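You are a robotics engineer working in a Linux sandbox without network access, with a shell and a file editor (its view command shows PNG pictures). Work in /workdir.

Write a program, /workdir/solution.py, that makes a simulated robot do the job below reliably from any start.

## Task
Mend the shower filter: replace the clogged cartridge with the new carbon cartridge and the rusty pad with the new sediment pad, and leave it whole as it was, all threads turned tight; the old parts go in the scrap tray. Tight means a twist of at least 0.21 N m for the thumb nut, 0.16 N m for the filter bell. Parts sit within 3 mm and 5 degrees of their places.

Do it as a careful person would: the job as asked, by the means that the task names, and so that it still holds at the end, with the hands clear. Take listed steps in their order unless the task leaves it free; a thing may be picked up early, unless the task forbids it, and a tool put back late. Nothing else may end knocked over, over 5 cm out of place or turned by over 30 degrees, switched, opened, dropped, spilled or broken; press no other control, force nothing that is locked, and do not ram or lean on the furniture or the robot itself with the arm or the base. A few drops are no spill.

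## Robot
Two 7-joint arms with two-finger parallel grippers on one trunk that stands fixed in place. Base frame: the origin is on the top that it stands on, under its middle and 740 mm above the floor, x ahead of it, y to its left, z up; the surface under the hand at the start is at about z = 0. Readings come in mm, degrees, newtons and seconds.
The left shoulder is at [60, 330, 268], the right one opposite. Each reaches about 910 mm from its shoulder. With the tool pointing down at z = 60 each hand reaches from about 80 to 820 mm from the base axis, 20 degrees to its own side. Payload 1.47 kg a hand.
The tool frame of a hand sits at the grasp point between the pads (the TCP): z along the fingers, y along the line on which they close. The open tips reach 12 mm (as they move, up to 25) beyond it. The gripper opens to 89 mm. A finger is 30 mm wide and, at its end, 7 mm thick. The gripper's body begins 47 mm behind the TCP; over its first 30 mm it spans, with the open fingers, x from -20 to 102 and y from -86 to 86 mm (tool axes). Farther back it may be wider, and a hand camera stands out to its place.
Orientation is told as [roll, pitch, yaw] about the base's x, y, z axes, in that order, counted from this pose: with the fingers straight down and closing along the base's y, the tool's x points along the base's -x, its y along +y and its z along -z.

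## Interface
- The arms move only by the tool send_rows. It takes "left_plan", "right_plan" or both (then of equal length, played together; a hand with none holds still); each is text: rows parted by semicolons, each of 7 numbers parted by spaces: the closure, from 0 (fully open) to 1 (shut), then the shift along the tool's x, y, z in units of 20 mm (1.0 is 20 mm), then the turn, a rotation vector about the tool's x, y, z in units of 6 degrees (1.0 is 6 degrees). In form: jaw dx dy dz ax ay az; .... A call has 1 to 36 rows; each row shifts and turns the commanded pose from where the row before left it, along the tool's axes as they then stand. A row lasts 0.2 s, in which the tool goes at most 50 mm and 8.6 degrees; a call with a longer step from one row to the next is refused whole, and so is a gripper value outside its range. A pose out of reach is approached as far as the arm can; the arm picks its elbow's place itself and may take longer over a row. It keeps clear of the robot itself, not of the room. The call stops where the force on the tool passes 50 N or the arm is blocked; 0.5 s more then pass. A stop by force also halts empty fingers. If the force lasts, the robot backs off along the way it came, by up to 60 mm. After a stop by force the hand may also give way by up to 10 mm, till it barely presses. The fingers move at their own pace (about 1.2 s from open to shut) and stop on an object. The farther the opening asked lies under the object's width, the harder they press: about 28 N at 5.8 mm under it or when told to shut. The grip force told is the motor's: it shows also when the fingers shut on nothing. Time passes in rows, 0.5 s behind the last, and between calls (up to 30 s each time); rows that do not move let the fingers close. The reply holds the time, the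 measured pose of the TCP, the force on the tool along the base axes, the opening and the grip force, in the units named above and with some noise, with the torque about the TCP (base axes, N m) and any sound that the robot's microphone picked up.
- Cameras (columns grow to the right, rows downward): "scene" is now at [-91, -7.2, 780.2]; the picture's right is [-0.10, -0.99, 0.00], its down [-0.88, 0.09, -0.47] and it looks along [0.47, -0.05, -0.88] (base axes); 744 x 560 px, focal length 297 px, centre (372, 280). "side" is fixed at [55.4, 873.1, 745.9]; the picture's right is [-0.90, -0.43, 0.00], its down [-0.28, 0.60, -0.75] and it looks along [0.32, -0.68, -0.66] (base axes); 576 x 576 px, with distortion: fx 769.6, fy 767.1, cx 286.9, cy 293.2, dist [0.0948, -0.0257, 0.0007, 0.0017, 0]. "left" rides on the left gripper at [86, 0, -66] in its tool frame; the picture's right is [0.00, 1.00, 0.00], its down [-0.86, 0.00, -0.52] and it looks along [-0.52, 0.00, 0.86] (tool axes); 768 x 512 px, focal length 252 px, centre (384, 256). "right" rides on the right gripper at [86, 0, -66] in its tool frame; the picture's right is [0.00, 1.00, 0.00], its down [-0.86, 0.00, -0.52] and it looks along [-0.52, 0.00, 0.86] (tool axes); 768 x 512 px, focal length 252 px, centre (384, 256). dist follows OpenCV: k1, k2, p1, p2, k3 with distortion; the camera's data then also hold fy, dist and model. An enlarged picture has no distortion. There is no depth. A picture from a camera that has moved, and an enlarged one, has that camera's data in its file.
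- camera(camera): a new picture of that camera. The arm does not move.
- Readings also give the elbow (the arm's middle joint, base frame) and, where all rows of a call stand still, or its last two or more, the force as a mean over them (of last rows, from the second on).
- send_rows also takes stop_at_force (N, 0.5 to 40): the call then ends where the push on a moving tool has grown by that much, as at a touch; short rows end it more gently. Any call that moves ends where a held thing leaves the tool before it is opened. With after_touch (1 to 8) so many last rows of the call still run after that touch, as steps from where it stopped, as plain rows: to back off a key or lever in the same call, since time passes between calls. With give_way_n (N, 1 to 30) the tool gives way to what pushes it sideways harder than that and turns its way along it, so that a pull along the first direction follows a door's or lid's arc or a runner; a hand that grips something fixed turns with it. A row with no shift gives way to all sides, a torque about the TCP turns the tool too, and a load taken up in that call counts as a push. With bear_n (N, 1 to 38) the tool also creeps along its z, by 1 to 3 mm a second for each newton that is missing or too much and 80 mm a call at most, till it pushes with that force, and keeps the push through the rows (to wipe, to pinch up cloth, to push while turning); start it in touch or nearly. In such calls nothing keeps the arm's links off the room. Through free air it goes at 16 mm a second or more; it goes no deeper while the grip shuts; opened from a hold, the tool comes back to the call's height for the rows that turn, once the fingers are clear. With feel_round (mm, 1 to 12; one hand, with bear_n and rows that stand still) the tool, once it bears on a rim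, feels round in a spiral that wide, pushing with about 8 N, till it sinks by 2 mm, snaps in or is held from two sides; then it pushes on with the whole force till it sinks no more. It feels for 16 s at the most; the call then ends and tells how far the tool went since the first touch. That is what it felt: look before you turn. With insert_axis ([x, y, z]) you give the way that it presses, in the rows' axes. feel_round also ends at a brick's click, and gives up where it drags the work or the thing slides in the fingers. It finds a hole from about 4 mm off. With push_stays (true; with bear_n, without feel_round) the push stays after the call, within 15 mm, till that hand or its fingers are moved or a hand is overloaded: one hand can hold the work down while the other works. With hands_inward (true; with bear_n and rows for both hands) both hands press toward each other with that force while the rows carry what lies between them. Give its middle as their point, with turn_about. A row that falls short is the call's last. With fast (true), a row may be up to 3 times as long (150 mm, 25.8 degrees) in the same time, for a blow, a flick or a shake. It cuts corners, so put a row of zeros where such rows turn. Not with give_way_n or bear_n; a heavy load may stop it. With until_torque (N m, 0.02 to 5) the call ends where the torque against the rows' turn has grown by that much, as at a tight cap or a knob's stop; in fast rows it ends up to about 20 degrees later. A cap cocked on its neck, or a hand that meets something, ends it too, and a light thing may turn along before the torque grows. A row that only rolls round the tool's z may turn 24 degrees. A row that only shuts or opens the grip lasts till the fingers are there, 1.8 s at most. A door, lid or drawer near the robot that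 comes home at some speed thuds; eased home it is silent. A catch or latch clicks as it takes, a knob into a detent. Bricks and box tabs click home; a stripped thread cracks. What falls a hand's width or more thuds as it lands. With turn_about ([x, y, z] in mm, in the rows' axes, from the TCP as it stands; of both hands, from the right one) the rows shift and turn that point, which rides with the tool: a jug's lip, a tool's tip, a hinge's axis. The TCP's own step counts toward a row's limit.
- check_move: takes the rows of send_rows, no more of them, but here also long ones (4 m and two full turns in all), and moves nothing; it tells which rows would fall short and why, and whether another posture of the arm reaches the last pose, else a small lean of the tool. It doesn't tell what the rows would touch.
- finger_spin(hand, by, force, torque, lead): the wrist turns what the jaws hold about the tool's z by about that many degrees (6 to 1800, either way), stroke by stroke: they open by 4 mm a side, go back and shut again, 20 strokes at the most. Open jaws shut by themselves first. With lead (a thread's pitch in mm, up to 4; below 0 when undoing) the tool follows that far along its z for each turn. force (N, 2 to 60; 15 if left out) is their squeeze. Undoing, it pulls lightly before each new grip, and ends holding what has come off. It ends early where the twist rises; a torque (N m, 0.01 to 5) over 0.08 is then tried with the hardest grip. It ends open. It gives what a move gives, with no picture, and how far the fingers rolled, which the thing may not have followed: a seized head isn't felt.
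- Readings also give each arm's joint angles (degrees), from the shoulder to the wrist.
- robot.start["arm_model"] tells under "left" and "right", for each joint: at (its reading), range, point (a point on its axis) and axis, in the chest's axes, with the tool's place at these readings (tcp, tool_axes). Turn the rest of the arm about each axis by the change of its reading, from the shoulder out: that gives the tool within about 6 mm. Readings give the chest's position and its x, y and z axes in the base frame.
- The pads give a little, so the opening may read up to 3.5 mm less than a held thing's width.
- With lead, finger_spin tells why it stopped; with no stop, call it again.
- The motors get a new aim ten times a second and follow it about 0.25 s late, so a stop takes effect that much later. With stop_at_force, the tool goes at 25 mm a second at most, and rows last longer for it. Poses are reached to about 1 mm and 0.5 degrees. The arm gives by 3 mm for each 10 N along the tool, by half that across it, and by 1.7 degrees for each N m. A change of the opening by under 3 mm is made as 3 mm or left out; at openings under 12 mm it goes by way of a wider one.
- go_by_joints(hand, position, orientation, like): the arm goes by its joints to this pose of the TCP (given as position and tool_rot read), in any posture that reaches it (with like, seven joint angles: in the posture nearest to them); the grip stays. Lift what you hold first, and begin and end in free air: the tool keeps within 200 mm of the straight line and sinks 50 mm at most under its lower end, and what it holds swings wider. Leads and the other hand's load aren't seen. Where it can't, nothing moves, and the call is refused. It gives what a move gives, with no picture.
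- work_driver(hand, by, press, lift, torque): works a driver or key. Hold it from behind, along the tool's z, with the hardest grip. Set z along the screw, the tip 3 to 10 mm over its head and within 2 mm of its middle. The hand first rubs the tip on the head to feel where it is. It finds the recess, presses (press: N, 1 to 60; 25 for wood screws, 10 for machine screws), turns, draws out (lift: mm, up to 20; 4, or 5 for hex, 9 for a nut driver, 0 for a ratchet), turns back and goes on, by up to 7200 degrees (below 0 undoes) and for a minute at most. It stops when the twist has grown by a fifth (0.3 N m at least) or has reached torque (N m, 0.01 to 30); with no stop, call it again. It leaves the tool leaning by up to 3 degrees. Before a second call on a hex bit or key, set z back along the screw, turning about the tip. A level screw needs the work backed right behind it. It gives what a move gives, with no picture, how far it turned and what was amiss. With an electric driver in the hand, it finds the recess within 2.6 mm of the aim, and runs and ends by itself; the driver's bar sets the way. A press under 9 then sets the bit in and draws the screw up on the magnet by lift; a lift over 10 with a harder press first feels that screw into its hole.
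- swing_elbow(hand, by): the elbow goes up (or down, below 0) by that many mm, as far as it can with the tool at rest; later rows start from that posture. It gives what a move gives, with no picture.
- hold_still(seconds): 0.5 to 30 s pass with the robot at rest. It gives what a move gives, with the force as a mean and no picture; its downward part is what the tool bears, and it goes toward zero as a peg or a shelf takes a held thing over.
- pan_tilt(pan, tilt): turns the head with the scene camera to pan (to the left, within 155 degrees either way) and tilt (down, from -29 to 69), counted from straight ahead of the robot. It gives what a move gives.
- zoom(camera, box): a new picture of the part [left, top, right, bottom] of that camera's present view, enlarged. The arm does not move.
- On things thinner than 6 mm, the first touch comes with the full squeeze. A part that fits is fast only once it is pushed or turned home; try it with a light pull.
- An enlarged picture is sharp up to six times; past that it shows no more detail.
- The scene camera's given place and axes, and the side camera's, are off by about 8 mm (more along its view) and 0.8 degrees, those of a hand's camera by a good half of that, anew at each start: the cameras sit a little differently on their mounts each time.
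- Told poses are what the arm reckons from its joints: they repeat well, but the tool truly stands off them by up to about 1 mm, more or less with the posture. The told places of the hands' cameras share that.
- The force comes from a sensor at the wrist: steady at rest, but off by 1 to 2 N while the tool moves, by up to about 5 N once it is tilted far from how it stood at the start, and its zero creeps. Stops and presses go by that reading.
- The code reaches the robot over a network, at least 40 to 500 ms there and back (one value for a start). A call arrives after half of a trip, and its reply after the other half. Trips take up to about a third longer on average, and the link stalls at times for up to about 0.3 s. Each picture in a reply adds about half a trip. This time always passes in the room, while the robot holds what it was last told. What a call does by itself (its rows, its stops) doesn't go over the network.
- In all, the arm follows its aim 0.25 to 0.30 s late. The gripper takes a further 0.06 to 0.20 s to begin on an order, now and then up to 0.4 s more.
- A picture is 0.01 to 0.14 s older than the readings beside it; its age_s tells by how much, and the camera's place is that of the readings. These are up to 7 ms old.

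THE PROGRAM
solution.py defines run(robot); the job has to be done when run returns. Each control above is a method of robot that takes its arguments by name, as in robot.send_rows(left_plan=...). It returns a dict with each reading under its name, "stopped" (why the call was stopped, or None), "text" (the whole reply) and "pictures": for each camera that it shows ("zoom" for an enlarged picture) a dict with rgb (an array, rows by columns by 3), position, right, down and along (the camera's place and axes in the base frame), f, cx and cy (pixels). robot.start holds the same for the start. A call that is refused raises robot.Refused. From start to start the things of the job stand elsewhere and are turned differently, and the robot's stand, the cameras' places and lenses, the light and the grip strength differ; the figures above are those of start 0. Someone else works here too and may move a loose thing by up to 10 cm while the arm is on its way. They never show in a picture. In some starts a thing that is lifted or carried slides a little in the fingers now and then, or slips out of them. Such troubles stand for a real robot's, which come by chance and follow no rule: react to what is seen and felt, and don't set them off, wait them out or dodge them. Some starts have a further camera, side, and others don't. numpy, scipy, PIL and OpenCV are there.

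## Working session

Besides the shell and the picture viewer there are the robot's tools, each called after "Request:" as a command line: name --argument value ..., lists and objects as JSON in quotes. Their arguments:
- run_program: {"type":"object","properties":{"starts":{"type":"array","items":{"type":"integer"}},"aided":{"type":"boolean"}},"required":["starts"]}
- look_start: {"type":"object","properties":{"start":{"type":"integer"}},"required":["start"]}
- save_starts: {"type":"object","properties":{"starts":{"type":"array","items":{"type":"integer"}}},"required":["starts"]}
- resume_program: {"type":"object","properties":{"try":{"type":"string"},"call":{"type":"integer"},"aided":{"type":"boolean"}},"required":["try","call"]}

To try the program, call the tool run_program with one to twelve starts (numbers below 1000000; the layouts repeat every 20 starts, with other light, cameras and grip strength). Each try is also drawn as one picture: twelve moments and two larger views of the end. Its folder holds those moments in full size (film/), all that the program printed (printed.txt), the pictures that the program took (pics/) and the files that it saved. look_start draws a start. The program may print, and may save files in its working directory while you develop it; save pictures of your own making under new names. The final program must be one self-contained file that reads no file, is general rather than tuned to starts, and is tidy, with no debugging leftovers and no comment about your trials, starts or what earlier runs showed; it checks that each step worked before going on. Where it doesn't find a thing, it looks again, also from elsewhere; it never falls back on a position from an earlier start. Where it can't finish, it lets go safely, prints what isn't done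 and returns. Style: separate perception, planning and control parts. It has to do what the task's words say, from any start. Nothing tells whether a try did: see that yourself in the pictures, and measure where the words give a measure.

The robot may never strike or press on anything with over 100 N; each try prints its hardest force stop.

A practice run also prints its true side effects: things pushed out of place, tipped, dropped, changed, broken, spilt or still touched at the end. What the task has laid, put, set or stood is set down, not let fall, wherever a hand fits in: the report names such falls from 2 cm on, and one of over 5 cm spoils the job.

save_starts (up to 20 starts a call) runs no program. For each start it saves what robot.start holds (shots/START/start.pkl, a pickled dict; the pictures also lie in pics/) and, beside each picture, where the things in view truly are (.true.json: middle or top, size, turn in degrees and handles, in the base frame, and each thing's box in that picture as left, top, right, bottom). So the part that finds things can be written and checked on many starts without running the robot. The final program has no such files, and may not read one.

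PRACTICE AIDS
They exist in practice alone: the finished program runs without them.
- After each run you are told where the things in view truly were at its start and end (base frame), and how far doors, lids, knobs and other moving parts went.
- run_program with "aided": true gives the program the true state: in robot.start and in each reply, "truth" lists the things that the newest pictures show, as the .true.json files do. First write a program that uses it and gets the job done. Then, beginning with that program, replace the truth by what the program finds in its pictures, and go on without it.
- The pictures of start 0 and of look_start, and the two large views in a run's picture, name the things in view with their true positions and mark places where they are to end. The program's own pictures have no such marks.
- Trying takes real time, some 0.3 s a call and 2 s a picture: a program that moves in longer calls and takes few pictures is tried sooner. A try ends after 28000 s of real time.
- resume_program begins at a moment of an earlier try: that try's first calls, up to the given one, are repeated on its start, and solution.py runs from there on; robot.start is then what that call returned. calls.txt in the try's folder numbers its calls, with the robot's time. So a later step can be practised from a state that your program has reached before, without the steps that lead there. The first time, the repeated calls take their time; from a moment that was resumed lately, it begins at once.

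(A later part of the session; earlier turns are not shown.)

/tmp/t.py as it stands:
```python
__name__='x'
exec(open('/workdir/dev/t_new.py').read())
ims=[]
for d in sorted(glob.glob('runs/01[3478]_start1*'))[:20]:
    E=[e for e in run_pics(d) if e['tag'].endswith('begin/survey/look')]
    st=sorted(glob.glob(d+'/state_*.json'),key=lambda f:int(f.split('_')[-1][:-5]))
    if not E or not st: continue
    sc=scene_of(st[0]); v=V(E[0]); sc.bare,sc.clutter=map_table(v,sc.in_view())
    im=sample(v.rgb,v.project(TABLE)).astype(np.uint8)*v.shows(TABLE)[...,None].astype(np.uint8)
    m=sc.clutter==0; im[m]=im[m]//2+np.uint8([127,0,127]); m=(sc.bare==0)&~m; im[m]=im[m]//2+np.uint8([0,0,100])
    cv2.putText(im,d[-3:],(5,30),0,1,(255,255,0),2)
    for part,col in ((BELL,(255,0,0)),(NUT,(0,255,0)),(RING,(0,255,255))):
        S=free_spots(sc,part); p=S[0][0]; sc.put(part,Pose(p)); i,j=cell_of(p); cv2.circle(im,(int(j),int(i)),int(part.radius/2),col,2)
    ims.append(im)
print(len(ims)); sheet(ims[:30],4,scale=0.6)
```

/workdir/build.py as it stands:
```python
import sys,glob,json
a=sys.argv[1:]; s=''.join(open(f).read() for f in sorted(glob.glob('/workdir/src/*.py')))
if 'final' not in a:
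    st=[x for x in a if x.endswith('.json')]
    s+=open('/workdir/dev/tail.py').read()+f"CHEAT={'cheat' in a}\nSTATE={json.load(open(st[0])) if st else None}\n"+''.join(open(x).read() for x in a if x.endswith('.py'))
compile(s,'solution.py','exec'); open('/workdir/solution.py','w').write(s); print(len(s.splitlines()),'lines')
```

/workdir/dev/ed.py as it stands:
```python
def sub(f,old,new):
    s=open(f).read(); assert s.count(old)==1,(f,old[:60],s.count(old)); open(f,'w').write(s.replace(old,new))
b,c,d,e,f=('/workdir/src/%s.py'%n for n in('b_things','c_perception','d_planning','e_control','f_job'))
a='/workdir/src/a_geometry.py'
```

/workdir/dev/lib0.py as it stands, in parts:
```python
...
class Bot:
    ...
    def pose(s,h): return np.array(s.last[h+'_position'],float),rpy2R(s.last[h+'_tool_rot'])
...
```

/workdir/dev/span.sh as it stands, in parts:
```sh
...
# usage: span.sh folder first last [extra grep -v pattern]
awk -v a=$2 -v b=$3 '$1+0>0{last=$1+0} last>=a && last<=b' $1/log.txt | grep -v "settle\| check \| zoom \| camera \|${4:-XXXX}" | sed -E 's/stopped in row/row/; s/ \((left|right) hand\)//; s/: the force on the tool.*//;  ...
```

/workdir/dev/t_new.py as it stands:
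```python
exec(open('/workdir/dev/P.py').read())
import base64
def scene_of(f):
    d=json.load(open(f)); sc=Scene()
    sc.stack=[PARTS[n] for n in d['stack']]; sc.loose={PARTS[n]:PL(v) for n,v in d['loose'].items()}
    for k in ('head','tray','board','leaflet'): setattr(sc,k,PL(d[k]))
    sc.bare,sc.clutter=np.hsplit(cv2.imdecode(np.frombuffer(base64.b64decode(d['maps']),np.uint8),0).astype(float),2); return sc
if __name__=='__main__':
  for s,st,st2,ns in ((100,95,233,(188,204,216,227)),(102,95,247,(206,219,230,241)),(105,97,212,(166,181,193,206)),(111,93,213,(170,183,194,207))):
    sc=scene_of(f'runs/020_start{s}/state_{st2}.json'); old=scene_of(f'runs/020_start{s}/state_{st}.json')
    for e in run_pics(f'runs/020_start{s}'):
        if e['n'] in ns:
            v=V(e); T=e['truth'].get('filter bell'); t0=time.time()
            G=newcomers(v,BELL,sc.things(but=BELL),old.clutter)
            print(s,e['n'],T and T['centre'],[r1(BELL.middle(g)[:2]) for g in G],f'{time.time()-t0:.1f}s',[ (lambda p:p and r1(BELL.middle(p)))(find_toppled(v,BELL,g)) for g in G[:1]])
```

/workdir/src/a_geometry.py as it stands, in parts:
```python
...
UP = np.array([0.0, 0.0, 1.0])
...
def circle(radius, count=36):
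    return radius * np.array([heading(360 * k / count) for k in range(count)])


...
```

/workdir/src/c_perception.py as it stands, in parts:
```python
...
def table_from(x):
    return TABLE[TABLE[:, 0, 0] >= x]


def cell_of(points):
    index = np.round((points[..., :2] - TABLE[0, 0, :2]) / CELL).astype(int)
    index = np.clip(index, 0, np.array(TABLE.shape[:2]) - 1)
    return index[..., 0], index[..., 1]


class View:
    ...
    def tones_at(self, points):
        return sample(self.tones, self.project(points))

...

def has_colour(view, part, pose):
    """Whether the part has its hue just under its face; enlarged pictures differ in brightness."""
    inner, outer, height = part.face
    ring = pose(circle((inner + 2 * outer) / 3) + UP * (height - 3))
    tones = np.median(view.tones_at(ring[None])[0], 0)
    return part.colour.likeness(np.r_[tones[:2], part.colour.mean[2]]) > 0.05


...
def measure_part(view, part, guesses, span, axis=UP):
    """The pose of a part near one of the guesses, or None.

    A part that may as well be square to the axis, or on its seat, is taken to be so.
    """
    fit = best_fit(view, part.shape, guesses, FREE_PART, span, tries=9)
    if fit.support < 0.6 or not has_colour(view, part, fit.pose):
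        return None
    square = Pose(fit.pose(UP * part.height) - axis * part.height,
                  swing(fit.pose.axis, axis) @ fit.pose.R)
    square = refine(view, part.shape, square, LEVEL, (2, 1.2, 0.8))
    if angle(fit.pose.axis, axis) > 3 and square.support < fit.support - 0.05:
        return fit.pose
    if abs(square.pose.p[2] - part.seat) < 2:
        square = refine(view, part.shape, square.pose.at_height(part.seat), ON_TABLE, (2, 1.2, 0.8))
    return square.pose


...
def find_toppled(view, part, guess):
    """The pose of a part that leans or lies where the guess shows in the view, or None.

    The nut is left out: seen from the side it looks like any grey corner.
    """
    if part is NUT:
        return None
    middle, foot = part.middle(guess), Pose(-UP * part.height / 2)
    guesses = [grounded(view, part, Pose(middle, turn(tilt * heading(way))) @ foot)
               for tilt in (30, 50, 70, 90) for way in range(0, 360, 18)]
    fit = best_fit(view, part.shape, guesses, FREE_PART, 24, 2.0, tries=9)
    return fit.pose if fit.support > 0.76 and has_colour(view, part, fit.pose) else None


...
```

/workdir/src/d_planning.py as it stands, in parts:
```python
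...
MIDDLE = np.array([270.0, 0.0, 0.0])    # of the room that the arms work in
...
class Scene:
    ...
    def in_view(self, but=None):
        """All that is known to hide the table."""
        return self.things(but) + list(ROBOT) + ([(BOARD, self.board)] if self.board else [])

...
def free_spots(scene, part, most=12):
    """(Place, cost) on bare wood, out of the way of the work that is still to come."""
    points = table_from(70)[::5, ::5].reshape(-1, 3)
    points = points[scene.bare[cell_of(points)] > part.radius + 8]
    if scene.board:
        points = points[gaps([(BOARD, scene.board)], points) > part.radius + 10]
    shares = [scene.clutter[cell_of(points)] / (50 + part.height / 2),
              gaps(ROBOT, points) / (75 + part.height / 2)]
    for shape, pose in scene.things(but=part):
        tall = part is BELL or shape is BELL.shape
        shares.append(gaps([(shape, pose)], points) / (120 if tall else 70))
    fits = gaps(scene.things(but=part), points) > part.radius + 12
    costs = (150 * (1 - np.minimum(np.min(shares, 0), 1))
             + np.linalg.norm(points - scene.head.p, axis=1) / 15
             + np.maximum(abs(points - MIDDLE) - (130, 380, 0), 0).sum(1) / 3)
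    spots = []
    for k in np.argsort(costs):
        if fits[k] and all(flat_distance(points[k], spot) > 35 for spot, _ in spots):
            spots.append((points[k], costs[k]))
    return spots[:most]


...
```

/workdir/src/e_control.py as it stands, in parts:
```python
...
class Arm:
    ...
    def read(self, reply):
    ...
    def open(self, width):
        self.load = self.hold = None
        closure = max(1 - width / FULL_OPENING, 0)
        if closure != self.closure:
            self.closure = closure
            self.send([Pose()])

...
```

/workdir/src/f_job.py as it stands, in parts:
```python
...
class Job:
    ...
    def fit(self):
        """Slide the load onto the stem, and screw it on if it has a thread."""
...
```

Request:
run_program --starts '[100,102,105,111,116,118]' --aided true

```text
start 100: the program ran to its end; ended at 469 s after 270 calls; force stops 0; side effects: none; picture: runs/023_start100/film.png
truly, at the start (base frame, mm): filter head middle [205.0, 23.0, 64.0], turned -45.0 degrees; new carbon cartridge middle [231.0, 245.0, 27.0], turned -54.0 degrees; mineral ring middle [205.0, 23.0, 96.0], turned -45.0 degrees; new sediment pad middle [322.0, 256.0, 14.0], turned 78.0 degrees; thumb nut middle [205.0, 23.0, 123.0], turned -45.0 degrees; filter bell middle [205.0, 23.0, 102.0], turned -45.0 degrees; clogged cartridge middle [205.0, 23.0, 67.0], turned -45.0 degrees; rusty pad middle [205.0, 23.0, 110.0], turned -45.0 degrees; scrap top [285.0, -145.0, 4.0], turned -90.0 degrees; spares board middle [294.0, 211.0, 4.0], turned -77.0 degrees; yellow t-shirt middle [470.0, -46.0, 28.0], its own corners (two of the hem, then the upper outer ends) [[407.0, -28.0, 2.0], [436.0, -115.0, 2.0], [466.0, -142.0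, 1.0], [426.0, 36.0, 1.0]], the middle of its top edge [570.0, -67.0, 2.0], 20% lying open; scrap tray middle [285.0, -145.0, 15.0], turned -90.0 degrees; shower filter leaflet middle [509.0, 392.0, 133.0], turned -93.0 degrees; folded blue t-shirt middle [467.0, -375.0, 31.0], turned -89.0 degrees; folded blue t-shirt middle [477.0, -371.0, 10.0], turned -91.0 degrees
truly, at the end (base frame, mm): filter head middle [205.0, 24.0, 64.0], turned -44.0 degrees; new carbon cartridge middle [165.0, -82.0, 21.0], turned -128.0 degrees; mineral ring middle [205.0, 24.0, 96.0], turned -44.0 degrees; new sediment pad middle [322.0, 256.0, 14.0], turned 78.0 degrees; thumb nut middle [205.0, 24.0, 123.0], turned -44.0 degrees; filter bell middle [261.0, -331.0, 66.0], turned 5.0 degrees; clogged cartridge middle [205.0, 24.0, 67.0], turned -44.0 degrees; rusty pad middle [205.0, 24.0, 110.0], turned -44.0 degrees; scrap top [285.0, -145.0, 4.0], turned -90.0 degrees; scrap tray middle [285.0, -145.0, 15.0], turned -90.0 degrees; folded blue t-shirt middle [467.0, -375.0, 31.0], turned -89.0 degrees; folded blue t-shirt middle [477.0, -371.0, 10.0], turned -91.0 degrees
Trouble: the filter bell is not where it was expected.
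Trouble: the filter bell is not where it was expected.
Trouble: the filter bell is not where it was expected.

start 102: the program ran to its end; ended at 610 s after 340 calls; force stops 0; side effects: sf bell on the floor; picture: runs/023_start102/film.png
truly, at the start (base frame, mm): filter head middle [171.0, -7.0, 64.0], turned -84.0 degrees; new carbon cartridge middle [188.0, 243.0, 26.0], turned -21.0 degrees; mineral ring middle [171.0, -7.0, 96.0], turned -84.0 degrees; new sediment pad middle [283.0, 197.0, 14.0], turned 128.0 degrees; thumb nut middle [171.0, -7.0, 123.0], turned -84.0 degrees; filter bell middle [171.0, -7.0, 102.0], turned -84.0 degrees; clogged cartridge middle [171.0, -7.0, 67.0], turned -84.0 degrees; rusty pad middle [171.0, -7.0, 110.0], turned -84.0 degrees; scrap top [232.0, -168.0, 4.0], turned -90.0 degrees; shower filter leaflet middle [455.0, 247.0, 133.0], turned -90.0 degrees; folded blue t-shirt middle [417.0, -425.0, 31.0], turned -89.0 degrees; yellow t-shirt middle [420.0, -96.0, 28.0], its own corners (two of the hem, then the upper outer ends) [[357.0, -78.0, 2.0], [386.0, -165.0, 2.0], [416.0, -192.0, 1.0], [376.0, -14.0, 1.0]], the middle of its top edge [520.0, -117.0, 2.0], 20% lying open; folded blue t-shirt middle [427.0, -420.0, 10.0], turned -91.0 degrees; scrap tray middle [232.0, -168.0, 15.0], turned -90.0 degrees; spares board middle [245.0, 209.0, 4.0], turned -94.0 degrees; iron heat dial middle [770.0, -125.0, 218.0], turned to 0.0 degrees (shut 0.0, open 270.0)
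truly, at the end (base frame, mm): filter head middle [170.0, -6.0, 64.0], turned -84.0 degrees; new carbon cartridge middle [280.0, 30.0, 21.0], turned 120.0 degrees; mineral ring middle [170.0, -6.0, 96.0], turned -84.0 degrees; new sediment pad middle [283.0, 196.0, 14.0], turned 128.0 degrees; thumb nut middle [170.0, -6.0, 123.0], turned -84.0 degrees; filter bell middle [107.0, 1022.0, -707.0], turned -114.0 degrees; clogged cartridge middle [170.0, -6.0, 67.0], turned -84.0 degrees; rusty pad middle [170.0, -6.0, 110.0], turned -84.0 degrees; scrap top [232.0, -168.0, 4.0], turned -90.0 degrees; shower filter leaflet middle [457.0, 246.0, 133.0], turned -91.0 degrees; spares board middle [246.0, 208.0, 4.0], turned -94.0 degrees
truly, parts that move: iron heat dial turns from 0 (shut) to 270 (open) degrees: 0 at the start, 0 to 0 on the way, 0 at the end; pink mailer right outer wall turns from 90 (shut) to 0 (open) degrees: -0 at the start, -0 to -0 on the way, -0 at the end; pink mailer right wall top turns from 90 (shut) to 0 (open) degrees: 0 at the start, 0 to 0 on the way, 0 at the end; pink mailer right inner wall turns from 90 (shut) to 0 (open) degrees: 0 at the start, 0 to 0 on the way, 0 at the end; pink mailer right front ear turns from 90 (shut) to 0 (open) degrees: -0 at the start, -0 to -0 on the way, -0 at the end; pink mailer left wall top turns from 90 (shut) to 0 (open) degrees: 0 at the start, 0 to 0 on the way, 0 at the end; pink mailer left inner wall turns from 90 (shut) to 0 (open) degrees: 0 at the start, 0 to 0 on the way, 0 at the end; pink mailer left outer wall turns from 90 (shut) to 0 (open) degrees: -0 at the start, -0 to -0 on the way, -0 at the end
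Trouble: the filter bell is not where it was expected.
Trouble: the filter bell is not where it was expected.
Trouble: the filter bell left the fingers.
Trouble: the filter bell is not in sight.

start 105: the program ran to its end; ended at 313 s after 213 calls; force stops 0; side effects: none; picture: runs/023_start105/film.png
truly, at the start (base frame, mm): filter head middle [251.0, 65.0, 64.0], turned -115.0 degrees; new carbon cartridge middle [232.0, 337.0, 26.0], turned -101.0 degrees; mineral ring middle [251.0, 65.0, 96.0], turned -115.0 degrees; new sediment pad middle [238.0, 215.0, 14.0], turned 119.0 degrees; thumb nut middle [251.0, 65.0, 123.0], turned -115.0 degrees; filter bell middle [251.0, 65.0, 102.0], turned -115.0 degrees; clogged cartridge middle [251.0, 65.0, 67.0], turned -115.0 degrees; rusty pad middle [251.0, 65.0, 110.0], turned -115.0 degrees; scrap top [282.0, -156.0, 4.0], turned -86.0 degrees; shower filter leaflet middle [515.0, 310.0, 133.0], turned -92.0 degrees; spares board middle [284.0, 260.0, 4.0], turned -97.0 degrees; yellow t-shirt middle [470.0, -46.0, 28.0], its own corners (two of the hem, then the upper outer ends) [[407.0, -28.0, 2.0], [436.0, -115.0, 2.0], [466.0, -142.0, 1.0], [426.0, 36.0, 1.0]], the middle of its top edge [570.0, -67.0, 2.0], 20% lying open; scrap tray middle [282.0, -156.0, 15.0], turned -86.0 degrees
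truly, at the end (base frame, mm): filter head middle [251.0, 67.0, 64.0], turned -111.0 degrees; new carbon cartridge middle [146.0, 170.0, 21.0], turned -155.0 degrees; mineral ring middle [251.0, 67.0, 96.0], turned -111.0 degrees; new sediment pad middle [238.0, 215.0, 14.0], turned 119.0 degrees; thumb nut middle [251.0, 67.0, 123.0], turned -111.0 degrees; filter bell middle [251.0, -381.0, 66.0], turned 40.0 degrees; clogged cartridge middle [251.0, 67.0, 67.0], turned -111.0 degrees; rusty pad middle [251.0, 67.0, 110.0], turned -111.0 degrees; scrap top [282.0, -156.0, 4.0], turned -86.0 degrees; folded blue t-shirt middle [467.0, -375.0, 31.0], turned -89.0 degrees; scrap tray middle [282.0, -156.0, 15.0], turned -86.0 degrees; folded blue t-shirt middle [477.0, -371.0, 10.0], turned -91.0 degrees

start 111: the program ran to its end; ended at 558 s after 385 calls; force stops 0; side effects: none; picture: runs/023_start111/film.png
truly, at the start (base frame, mm): filter head middle [179.0, 179.0, 64.0], turned -116.0 degrees; new carbon cartridge middle [240.0, 452.0, 29.0], turned 90.0 degrees; mineral ring middle [179.0, 179.0, 96.0], turned -116.0 degrees; new sediment pad middle [321.0, 321.0, 11.0], turned 162.0 degrees; thumb nut middle [179.0, 179.0, 123.0], turned -116.0 degrees; filter bell middle [179.0, 179.0, 102.0], turned -116.0 degrees; clogged cartridge middle [179.0, 179.0, 67.0], turned -116.0 degrees; rusty pad middle [179.0, 179.0, 110.0], turned -116.0 degrees; scrap top [296.0, 8.0, 4.0], turned -89.0 degrees; shower filter leaflet middle [501.0, 540.0, 133.0], turned -90.0 degrees; yellow t-shirt middle [470.0, 104.0, 28.0], its own corners (two of the hem, then the upper outer ends) [[407.0, 122.0, 2.0], [436.0, 35.0, 2.0],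 [466.0, 8.0, 1.0], [426.0, 186.0, 1.0]], the middle of its top edge [570.0, 83.0, 2.0], 20% lying open; scrap tray middle [296.0, 8.0, 15.0], turned -89.0 degrees; spares board middle [263.0, 391.0, 4.0], turned -89.0 degrees; folded blue t-shirt middle [467.0, -225.0, 31.0], turned -89.0 degrees; folded blue t-shirt middle [477.0, -220.0, 10.0], turned -91.0 degrees; iron heat dial middle [820.0, 75.0, 218.0], turned to 0.0 degrees (shut 0.0, open 270.0)
truly, at the end (base frame, mm): filter head middle [177.0, 180.0, 64.0], turned -116.0 degrees; new carbon cartridge middle [275.0, 163.0, 21.0], turned 43.0 degrees; mineral ring middle [177.0, 180.0, 96.0], turned -116.0 degrees; new sediment pad middle [321.0, 321.0, 11.0], turned 162.0 degrees; thumb nut middle [177.0, 180.0, 123.0], turned -116.0 degrees; filter bell middle [-21.0, -115.0, 33.0], turned -8.0 degrees; clogged cartridge middle [177.0, 180.0, 67.0], turned -116.0 degrees; rusty pad middle [177.0, 180.0, 110.0], turned -116.0 degrees; scrap top [296.0, 8.0, 4.0], turned -89.0 degrees; spares board middle [263.0, 391.0, 4.0], turned -89.0 degrees; shower filter leaflet middle [501.0, 540.0, 133.0], turned -90.0 degrees
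truly, parts that move: iron heat dial turns from 0 (shut) to 270 (open) degrees: 0 at the start, 0 to 0 on the way, 0 at the end
Trouble: the filter bell is not in sight.
Trouble: the filter bell is not in sight.
Trouble: the filter bell is not in sight.
Trouble: the filter bell is not in sight.

start 116: the program ran to its end; ended at 563 s after 327 calls; force stops 0; side effects: none; picture: runs/023_start116/film.png
truly, at the start (base frame, mm): filter head middle [229.0, 85.0, 64.0], turned -68.0 degrees; new carbon cartridge middle [229.0, 335.0, 26.0], turned -51.0 degrees; mineral ring middle [229.0, 85.0, 96.0], turned -68.0 degrees; new sediment pad middle [270.0, 219.0, 14.0], turned -143.0 degrees; thumb nut middle [229.0, 85.0, 123.0], turned -68.0 degrees; filter bell middle [229.0, 85.0, 102.0], turned -68.0 degrees; clogged cartridge middle [229.0, 85.0, 67.0], turned -68.0 degrees; rusty pad middle [229.0, 85.0, 110.0], turned -68.0 degrees; scrap top [280.0, -88.0, 4.0], turned -91.0 degrees; shower filter leaflet middle [490.0, 404.0, 133.0], turned -96.0 degrees; spares board middle [281.0, 294.0, 4.0], turned -101.0 degrees; yellow t-shirt middle [470.0, 4.0, 28.0], its own corners (two of the hem, then the upper outer ends) [[407.0, 22.0, 2.0], [436.0, -65.0, 2.0], [466.0, -92.0, 1.0], [426.0, 86.0, 1.0]], the middle of its top edge [570.0, -17.0, 2.0], 20% lying open; scrap tray middle [280.0, -88.0, 15.0], turned -91.0 degrees; folded blue t-shirt middle [467.0, -325.0, 31.0], turned -89.0 degrees; folded blue t-shirt middle [477.0, -321.0, 10.0], turned -91.0 degrees
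truly, at the end (base frame, mm): 
truly, parts that move: pink mailer right outer wall turns from 90 (shut) to 0 (open) degrees: -0 at the start, -0 to -0 on the way, -0 at the end; pink mailer right wall top turns from 90 (shut) to 0 (open) degrees: 0 at the start, 0 to 0 on the way, 0 at the end; pink mailer right inner wall turns from 90 (shut) to 0 (open) degrees: 0 at the start, 0 to 0 on the way, 0 at the end; pink mailer right front ear turns from 90 (shut) to 0 (open) degrees: -0 at the start, -0 to -0 on the way, -0 at the end
Trouble: the new carbon cartridge is not in sight.

start 118: the program ran to its end; ended at 374 s after 241 calls; force stops 0; side effects: none; picture: runs/023_start118/film.png
truly, at the start (base frame, mm): filter head middle [276.0, 101.0, 64.0], turned -90.0 degrees; new carbon cartridge middle [290.0, 374.0, 29.0], turned 66.0 degrees; mineral ring middle [276.0, 101.0, 96.0], turned -90.0 degrees; new sediment pad middle [255.0, 292.0, 14.0], turned -42.0 degrees; thumb nut middle [276.0, 101.0, 123.0], turned -90.0 degrees; filter bell middle [276.0, 101.0, 102.0], turned -90.0 degrees; clogged cartridge middle [276.0, 101.0, 67.0], turned -90.0 degrees; rusty pad middle [276.0, 101.0, 110.0], turned -90.0 degrees; scrap top [282.0, -87.0, 4.0], turned -107.0 degrees; shower filter leaflet middle [485.0, 448.0, 133.0], turned -91.0 degrees; yellow t-shirt middle [470.0, 4.0, 28.0], its own corners (two of the hem, then the upper outer ends) [[407.0, 22.0, 2.0], [436.0, -65.0, 2.0], [466.0, -92.0, 1.0], [426.0, 86.0, 1.0]], the middle of its top edge [570.0, -17.0, 2.0], 20% lying open; spares board middle [286.0, 306.0, 4.0], turned -119.0 degrees; scrap tray middle [282.0, -87.0, 15.0], turned -107.0 degrees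; folded blue t-shirt middle [467.0, -325.0, 31.0], turned -89.0 degrees; folded blue t-shirt middle [477.0, -320.0, 10.0], turned -91.0 degrees
truly, at the end (base frame, mm): filter head middle [277.0, 101.0, 64.0], turned -87.0 degrees; new carbon cartridge middle [180.0, 154.0, 21.0], turned 36.0 degrees; mineral ring middle [277.0, 101.0, 96.0], turned -87.0 degrees; new sediment pad middle [255.0, 292.0, 14.0], turned -42.0 degrees; thumb nut middle [277.0, 101.0, 123.0], turned -87.0 degrees; filter bell middle [247.0, 438.0, 66.0], turned 127.0 degrees; clogged cartridge middle [277.0, 101.0, 67.0], turned -87.0 degrees; rusty pad middle [277.0, 101.0, 110.0], turned -87.0 degrees; scrap top [282.0, -87.0, 4.0], turned -107.0 degrees; shower filter leaflet middle [485.0, 448.0, 133.0], turned -91.0 degrees; spares board middle [286.0, 306.0, 4.0], turned -119.0 degrees
```

```bash
cd /workdir && for s in 100 102; do echo "#### $s"; awk '/TOPPLE filter/{f=1} f' runs/023_start$s/log.txt | grep -v "settle\| check \| zoom \| camera \|TRAY\|BOARD\|FINDHEAD\|PART new\|NONE sup 0.[0-4]\|survey/" | sed -E 's/stopped in row/row/; s/: the force on the tool.*//; s/ t=[0-9.]+//; s/ freez.*tilt ([0-9.]+) col \[[^]]*\]/ tilt \1/; s/ Tz=.*w=/ w=/; s/ Tyaw.*//' | cut -c1-140 | head -48; done; grep PRINT runs/023_start116/log.txt
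```

```text
#### 100
PRINT TOPPLE filter bell [260.0,390.0,-0.0] 119
157 topple/open l p=[216.2,469.0,132.6] r=[39.4,-6.7,-142.6] F=[-1.0,-0.4,-0.5] w=85.1/0  
158 topple/rise/move l p=[215.7,468.8,330.9] r=[39.3,-6.7,-142.5] F=[-0.7,-1.0,-0.5] w=85.1/0  
   TOPPLED filter bell NONE sup 0.50 mid [193.2,52.9,67.9] axis [0.05,-0.79,0.62] err [-15.8,-404.1,34.9] Ttilt 91
   TOPPLED filter bell ok sup 0.88 mid [206.9,457.2,34.5] axis [-0.53,0.85,-0.01] err [-2.1,0.2,1.5] Ttilt 91
176 again/fetch/open l p=[220.2,-0.1,400.1] r=[0.0,0.0,0.2] F=[0.2,-0.2,0.2] w=49.9/0  
177 again/fetch/travel/move l p=[174.6,415.2,267.4] r=[35.0,-13.2,-124.3] F=[-0.6,-0.8,-0.5] w=49.9/0  
178 again/fetch/travel/move l p=[164.1,518.8,234.4] r=[8.6,-45.1,-64.1] F=[-0.8,-1.1,-0.4] w=49.9/0  
179 again/fetch/travel/feel_to l p=[161.7,517.6,88.1] r=[8.7,-45.0,-64.3] F=[-0.8,-0.8,-0.3] w=49.9/0  
   PART filter bell NONE sup 0.94 foot [243.9,400.0,34.9] tilt 88.9 err [0.1,-1.5,0.6] Ttilt 91
PRINT Trouble: the filter bell is not where it was expected.
181 recover/get_clear/rise/feel_to l p=[161.8,516.3,235.3] r=[8.8,-45.0,-64.3] F=[-0.9,-0.9,-0.8] w=49.9/0  
   PART filter bell ok sup 0.85 foot [241.4,400.8,35.4] tilt 89.6 err [-2.3,-0.7,1.8] Ttilt 91
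196 again/fetch/open l p=[220.0,-0.0,399.7] r=[-0.1,-0.1,-0.2] F=[0.1,-0.3,0.3] w=49.9/0  
197 again/fetch/travel/move l p=[174.0,414.0,268.4] r=[35.1,-12.8,-124.4] F=[-0.6,-0.9,-0.2] w=49.9/0  
198 again/fetch/travel/move l p=[162.2,517.7,236.1] r=[8.8,-45.3,-64.2] F=[-0.6,-0.7,-0.4] w=49.9/0  
199 again/fetch/travel/feel_to l p=[162.3,517.0,88.2] r=[8.3,-45.2,-64.0] F=[-0.8,-0.8,-0.3] w=49.9/0  
   PART filter bell NONE sup 0.93 foot [244.2,400.1,34.8] tilt 88.8 err [0.5,-1.3,0.5] Ttilt 91
   TOPPLED filter bell NONE sup 0.59 mid [178.5,548.6,56.4] axis [-0.77,-0.55,0.31] err [-30.5,91.6,23.4] Ttilt 91
PRINT Trouble: the filter bell is not where it was expected.
201 recover/get_clear/rise/feel_to l p=[162.5,515.5,235.6] r=[8.3,-45.1,-64.0] F=[-0.7,-0.7,-0.6] w=49.9/0  
   PART filter bell ok sup 0.84 foot [241.5,399.9,36.1] tilt 89.5 err [-2.2,-1.6,2.5] Ttilt 91
217 again/fetch/open l p=[220.5,-0.3,399.5] r=[0.0,0.0,0.3] F=[0.1,-0.2,0.2] w=49.9/0  
218 again/fetch/travel/move l p=[174.5,413.7,270.1] r=[35.0,-13.1,-124.7] F=[-0.9,-1.0,-0.2] w=49.9/0  
219 again/fetch/travel/move l p=[163.2,517.0,237.7] r=[8.4,-45.1,-64.2] F=[-0.6,-1.1,-0.5] w=49.9/0  
220 again/fetch/travel/feel_to l p=[163.1,516.3,88.3] r=[8.5,-45.1,-64.0] F=[-0.7,-0.7,-0.4] w=49.9/0  
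   PART filter bell NONE sup 0.61 foot [242.5,401.6,37.9] tilt 87.8 err [-1.0,0.2,2.4] Ttilt 91
PRINT Trouble: the filter bell is not where it was expected.
223 recover/get_clear/rise/feel_to l p=[161.7,515.1,236.2] r=[9.1,-45.1,-64.5] F=[-0.7,-0.9,-0.5] w=49.9/0  
   PART filter bell ok sup 0.84 foot [241.4,399.9,36.2] tilt 89.5 err [-2.4,-1.6,2.7] Ttilt 91
239 again/fetch/open l p=[220.3,-0.4,399.6] r=[-0.1,-0.4,0.0] F=[0.1,-0.3,0.1] w=49.9/0  
240 again/fetch/travel/move l p=[171.4,413.1,269.2] r=[35.1,-13.2,-124.1] F=[-0.8,-0.8,-0.1] w=49.9/0  
241 again/fetch/travel/move l p=[159.4,516.5,236.4] r=[8.3,-45.4,-63.5] F=[-0.8,-1.0,-0.5] w=49.9/0  
242 again/fetch/travel/feel_to l p=[161.6,516.6,89.5] r=[8.7,-44.9,-64.4] F=[-1.0,-0.7,0.1] w=49.9/0  
   PART filter bell ok sup 0.73 foot [243.1,401.0,36.4] tilt 88.3 err [-0.4,-0.3,1.5] Ttilt 91
249 again/fetch/feel_to l p=[164.6,523.9,49.3] r=[6.9,-29.4,-61.5] F=[-0.7,-0.4,0.1] w=49.9/0  
253 again/fetch/grip l p=[165.9,522.9,49.3] r=[7.0,-29.3,-61.5] F=[-0.6,-0.4,0.2] w=33.6/28  
254 again/fetch/rise/move l p=[164.5,522.8,308.8] r=[6.9,-29.2,-61.5] F=[-0.6,-0.3,-1.4] w=33.6/28  
257 again/deliver/carry/travel/move l p=[164.4,523.0,322.7] r=[6.9,-29.2,-61.6] F=[-0.8,-0.4,-1.3] w=33.6/28  
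258 again/deliver/carry/travel/move l p=[251.1,-316.5,327.7] r=[-0.9,62.8,119.3] F=[-1.4,-0.6,-1.5] w=33.6/28  
259 again/deliver/carry/travel/feel_to l p=[251.7,-316.8,322.5] r=[-0.2,62.1,119.4] F=[-1.2,-0.9,-1.5] w=33.6/27  
   PART filter bell ok sup 0.68 foot [261.4,-332.4,180.0] tilt 0.2 err [-0.5,0.3,0.5] Ttilt 1
262 again/deliver/set_down/move l p=[249.9,-314.0,323.3] r=[0.2,62.4,120.3] F=[-1.4,-1.0,-1.4] w=33.6/28  
263 again/deliver/set_down/lower/feel_to l p=[250.1,-313.7,149.8] r=[0.2,62.4,120.3] F=[-1.4,-0.6,-1.6] w=33.6/28  
264 again/deliver/set_down/lower/feel_to l p=[250.4,-314.3,144.8] r=[0.2,62.6,120.3] F=[-1.1,-1.6,0.4] w=33.6/28 STOP row 7 (left hand)
265 again/deliver/release/open l p=[250.4,-313.3,144.9] r=[-0.1,62.1,120.0] F=[-1.5,-0.8,-0.3] w=50.9/0  
266 again/deliver/release/move l p=[249.8,-313.4,190.0] r=[-0.1,62.1,120.0] F=[-0.9,-0.8,-0.3] w=50.9/0  
267 again/deliver/release l p=[249.6,-313.6,189.8] r=[-0.1,62.1,120.0] F=[-1.1,-0.8,-0.3] w=50.9/0  
#### 102
PRINT TOPPLE filter bell [250.0,340.0,-0.0] 112
196 topple/open l p=[216.8,423.9,132.2] r=[39.3,-8.3,-147.9] F=[-0.2,0.7,0.0] w=85.3/0  
197 topple/rise/move l p=[216.6,423.3,330.6] r=[39.1,-8.2,-147.9] F=[-0.1,0.2,-0.1] w=85.3/0  
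   TOPPLED filter bell NONE sup 0.57 mid [555.7,420.7,54.0] axis [-0.55,0.78,0.32] err [332.7,3.7,21.0] Ttilt 91
   PART filter bell NONE sup 0.51 foot [156.6,-1.3,115.9] tilt 0.2 err [-66.3,-418.5,148.4] Ttilt 91
   TOPPLED filter bell ok sup 0.94 mid [222.4,415.7,34.6] axis [-0.41,0.91,-0.01] err [-0.6,-1.3,1.6] Ttilt 91
218 again/fetch/open l p=[219.7,0.0,399.7] r=[-0.3,0.0,-0.1] F=[-0.1,0.2,-0.1] w=50.0/0  
219 again/fetch/travel/move l p=[195.8,387.1,269.7] r=[34.0,-15.8,-130.7] F=[0.0,0.3,0.1] w=50.0/0  
220 again/fetch/travel/move l p=[189.9,484.1,237.4] r=[4.6,-45.7,-68.9] F=[-0.1,0.3,0.2] w=50.0/0  
221 again/fetch/travel/feel_to l p=[188.9,483.1,87.8] r=[4.1,-45.6,-69.1] F=[0.1,0.7,0.5] w=50.0/0  
   PART filter bell NONE sup 0.98 foot [249.6,357.2,34.9] tilt 88.9 err [-0.5,-0.1,0.6] Ttilt 91
PRINT Trouble: the filter bell is not where it was expected.
226 recover/get_clear/rise/feel_to l p=[187.8,481.1,233.9] r=[4.1,-45.5,-69.1] F=[0.2,0.5,-0.2] w=50.0/0  
   PART filter bell ok sup 0.94 foot [249.6,356.3,34.9] tilt 89.2 err [-0.4,-1.0,1.0] Ttilt 91
240 again/fetch/open l p=[220.3,-0.4,400.1] r=[-0.1,-0.1,0.1] F=[0.0,0.2,0.0] w=50.0/0  
241 again/fetch/travel/move l p=[186.3,484.2,236.8] r=[-4.0,46.0,111.8] F=[0.0,0.1,0.0] w=50.0/0  
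242 again/fetch/travel/feel_to l p=[189.2,482.8,88.0] r=[-4.3,45.4,111.5] F=[-0.1,0.7,0.2] w=50.0/0  
   PART filter bell ok sup 0.89 foot [249.4,357.6,31.7] tilt 89.8 err [-0.5,0.3,-1.0] Ttilt 91
248 again/fetch/travel/move l p=[189.2,481.5,234.5] r=[-4.6,45.8,111.2] F=[0.3,0.1,-0.1] w=50.0/0  
249 again/fetch/travel/move l p=[188.0,485.2,234.1] r=[3.9,-44.9,-68.2] F=[-0.1,0.3,-0.1] w=50.0/0  
250 again/fetch/travel/feel_to l p=[188.7,485.9,88.3] r=[4.2,-44.5,-68.6] F=[0.1,0.3,-0.1] w=50.0/0  
   PART filter bell NONE sup 0.96 foot [249.3,357.3,34.7] tilt 88.9 err [-0.7,-0.0,0.4] Ttilt 91
   TOPPLED filter bell NONE sup 0.72 mid [222.9,424.9,34.9] axis [0.31,-0.95,0.0] err [-0.1,7.9,1.9] Ttilt 91
PRINT Trouble: the filter bell is not where it was expected.
253 recover/get_clear/rise/feel_to l p=[189.8,485.7,232.9] r=[4.1,-44.7,-68.8] F=[0.0,0.3,-0.2] w=50.0/0  
   PART filter bell ok sup 0.88 foot [249.2,356.3,34.6] tilt 89.2 err [-0.7,-0.9,0.7] Ttilt 91
269 again/fetch/open l p=[220.0,0.4,399.9] r=[-0.4,0.3,0.3] F=[0.0,0.1,-0.1] w=50.0/0  
270 again/fetch/travel/move l p=[196.6,386.7,269.2] r=[34.0,-16.4,-130.5] F=[0.0,0.2,0.3] w=50.0/0  
271 again/fetch/travel/move l p=[190.1,483.4,236.9] r=[4.2,-45.8,-69.0] F=[0.1,0.3,0.0] w=50.0/0  
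272 again/fetch/travel/feel_to l p=[188.9,482.0,88.4] r=[4.6,-45.4,-68.9] F=[0.4,0.9,0.3] w=50.0/0  
   PART filter bell ok sup 0.98 foot [249.7,357.2,34.6] tilt 88.9 err [-0.4,-0.2,0.3] Ttilt 91
277 again/fetch/feel_to l p=[187.6,490.8,49.1] r=[3.4,-29.2,-67.4] F=[0.0,0.3,0.1] w=50.0/0  
281 again/fetch/grip l p=[187.9,489.7,49.3] r=[3.4,-29.2,-66.9] F=[0.0,0.2,0.2] w=33.3/27  
282 again/fetch/rise/move l p=[188.4,488.6,307.6] r=[3.3,-29.0,-66.9] F=[0.2,0.4,-1.5] w=33.3/28  
285 again/deliver/carry/travel/move l p=[187.9,489.0,323.1] r=[3.4,-29.0,-67.0] F=[0.2,0.6,-1.2] w=33.3/27  
286 again/deliver/carry/travel/move l p=[176.4,374.4,323.5] r=[34.3,-16.7,-154.8] F=[0.2,0.8,0.3] w=22.4/0 STOP row 14 (left hand): the held
PRINT Trouble: the filter bell left the fingers.
287 recover/get_clear/open l p=[176.6,374.5,323.5] r=[34.2,-16.8,-154.9] F=[0.2,0.7,0.3] w=44.5/0  [('heard', 'thud, thud')]
   PART filter bell NONE sup 0.54 foot [154.7,-1.1,116.0] tilt 1.2 err [48.7,-1023.9,888.5] Ttilt 91
   TOPPLED filter bell NONE sup 0.50 mid [174.8,-21.4,63.9] axis [-0.19,0.48,0.86] err [67.8,-1043.4,770.9] Ttilt 91
   PART filter bell NONE sup 0.67 foot [208.9,9.6,42.9] tilt 16.2 err [87.4,-1023.5,812.9] Ttilt 91
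   TOPPLED filter bell NONE sup 0.59 mid [159.7,-16.9,31.3] axis [0.81,-0.58,-0.04] err [52.7,-1038.9,738.3] Ttilt 91
   TOPPLED filter bell NONE sup 0.51 mid [530.2,430.7,56.9] axis [-0.79,0.48,0.38] err [423.2,-591.3,763.9] Ttilt 91
PRINT Trouble: the filter bell is not in sight.
PRINT FAILED filter bell
END t 595.6 calls 340
PRINT TOPPLE new carbon cartridge [150.0,-20.0,0.0] 108
PRINT Trouble: the new carbon cartridge is not in sight.
PRINT UPRIGHT new carbon cartridge
PRINT TOPPLE filter bell [260.0,-280.0,0.0] 78
PRINT UPRIGHT filter bell
```

```bash
cd /workdir && cat runs/023_start*/log.txt | grep "PART filter bell" | grep "Ttilt 9[01]" | grep -v "sup 0.[0-5]" | sed -E 's/foot.*col/col/; s/Tyaw.*//' | head -20; echo; cat runs/01[48]_start*/log.txt | grep "PART.*NONE" | grep -v "sup 0.[0-6]" | sed -E 's/foot.*col/col/; s/Tyaw.*//' | sort -k5,7 | head -20
```

```text
   PART filter bell NONE sup 0.94 col [-0.02,0.01,-0.37] err [0.1,-1.5,0.6] Ttilt 91 
   PART filter bell ok sup 0.85 col [-0.09,0.12,-0.12] err [-2.3,-0.7,1.8] Ttilt 91 
   PART filter bell NONE sup 0.93 col [-0.02,0.02,-0.25] err [0.5,-1.3,0.5] Ttilt 91 
   PART filter bell ok sup 0.84 col [-0.09,0.12,-0.09] err [-2.2,-1.6,2.5] Ttilt 91 
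   PART filter bell NONE sup 0.61 col [-0.02,0.01,-0.31] err [-1.0,0.2,2.4] Ttilt 91 
   PART filter bell ok sup 0.84 col [-0.1,0.12,-0.14] err [-2.4,-1.6,2.7] Ttilt 91 
   PART filter bell ok sup 0.73 col [-0.03,0.02,-0.26] err [-0.4,-0.3,1.5] Ttilt 91 
   PART filter bell NONE sup 0.98 col [-0.04,0.01,-0.21] err [-0.5,-0.1,0.6] Ttilt 91 
   PART filter bell ok sup 0.94 col [-0.11,0.11,-0.09] err [-0.4,-1.0,1.0] Ttilt 91 
   PART filter bell ok sup 0.89 col [-0.08,0.11,0.07] err [-0.5,0.3,-1.0] Ttilt 91 
   PART filter bell NONE sup 0.96 col [-0.04,0.01,-0.25] err [-0.7,-0.0,0.4] Ttilt 91 
   PART filter bell ok sup 0.88 col [-0.11,0.11,-0.12] err [-0.7,-0.9,0.7] Ttilt 91 
   PART filter bell ok sup 0.98 col [-0.04,0.01,-0.22] err [-0.4,-0.2,0.3] Ttilt 91 
   PART filter bell NONE sup 0.67 col [0.12,0.01,-0.11] err [87.4,-1023.5,812.9] Ttilt 91 
   PART filter bell ok sup 0.95 col [-0.06,0.08,-0.18] err [-0.3,-0.6,0.2] Ttilt 91 
   PART filter bell NONE sup 0.61 col [0.26,-0.14,-0.36] err [79.8,362.9,36.1] Ttilt 91 
   PART filter bell ok sup 0.89 col [-0.07,0.14,0.08] err [-0.1,-1.9,-0.9] Ttilt 91 
   PART filter bell ok sup 0.90 col [-0.07,0.13,0.09] err [0.3,-1.0,-1.3] Ttilt 91 

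   PART clogged cartridge NONE sup 0.72 col [-0.07,0.15,0.41] err [182.0,-755.6,764.6] Ttilt 136 
   PART clogged cartridge NONE sup 0.72 col [-0.07,0.15,0.44] err [182.4,-755.6,764.2] Ttilt 136 
   PART clogged cartridge NONE sup 0.73 col [-0.07,0.15,0.44] err [182.1,-755.9,764.1] Ttilt 136 
```

```bash
cd /workdir && cat > /tmp/e.py <<'E'
exec(open('/workdir/dev/ed.py').read())
sub(c,'''def has_colour(view, part, pose):
    """Whether the part has its hue just under its face; enlarged pictures differ in brightness."""
    inner, outer, height = part.face
    ring = pose(circle((inner + 2 * outer) / 3) + UP * (height - 3))
    tones = np.median(view.tones_at(ring[None])[0], 0)
    return part.colour.likeness(np.r_[tones[:2], part.colour.mean[2]]) > 0.05
''','''def is_part(view, part, fit, least):
    """Whether a fit has the least support and the part's hue; a fine fit may be further off hue."""
    inner, outer, height = part.face
    ring = fit.pose(circle((inner + 2 * outer) / 3) + UP * (height - 3))
    hue = np.median(view.tones_at(ring[None])[0], 0)[:2]
    likeness = part.colour.likeness(np.r_[hue, part.colour.mean[2]])
    return fit.support > least and likeness > (0.005 if fit.support > 0.85 else 0.05)
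''')
sub(c,'''    if fit.support < 0.6 or not has_colour(view, part, fit.pose):
''','''    if not is_part(view, part, fit, 0.6):
''')
sub(c,'''fit.pose if fit.support > 0.76 and has_colour(view, part, fit.pose) else None''','''fit.pose if is_part(view, part, fit, 0.76) else None''')
sub(d,'''    """(Place, cost) on bare wood, out of the way of the work that is still to come."""
    points = table_from(70)[::5, ::5].reshape(-1, 3)
    points = points[scene.bare[cell_of(points)] > part.radius + 8]
''','''    """(Place, cost) on bare wood, out of the way of the work that is still to come.

    To the sides the table is trusted only as far as something is known to stand on it.
    """
    points = table_from(70)[::5, ::5].reshape(-1, 3)
    ys = [pose.p[1] for _, pose in scene.in_view()]
    points = points[(points[:, 1] > min(ys)) & (points[:, 1] < max(ys) + 30)]
    points = points[scene.bare[cell_of(points)] > part.radius + 8]
''')
sub(d,'''             + np.maximum(abs(points - MIDDLE) - (130, 380, 0), 0).sum(1) / 3)
''','''             + np.maximum(abs(points[:, 0] - MIDDLE[0]) - 130, 0) / 3)
''')
sub(d,'''    points = points[(points[:, 1] > min(ys)) & (points[:, 1] < max(ys) + 30)]
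''','''    points = points[(points[:, 1] >= min(ys)) & (points[:, 1] <= max(ys))]
''')
E
python /tmp/e.py; python /tmp/t.py; grep -n "has_colour" -r src dev/tail.py
```

```text
20
```

View /workdir/v/a.png

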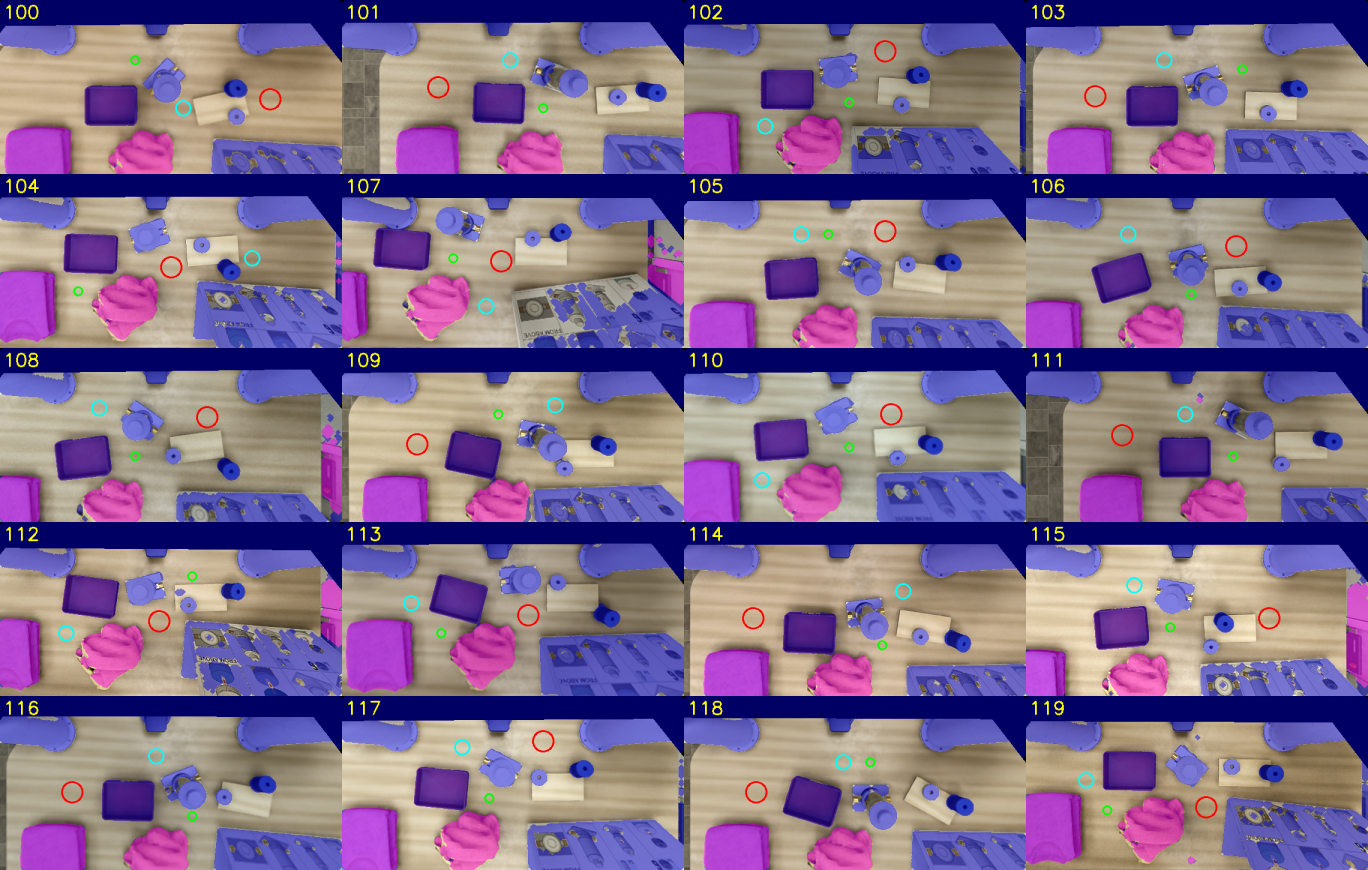

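```bash
cd /workdir && python build.py && cp -r src src_024
```

```text
1716 lines
```

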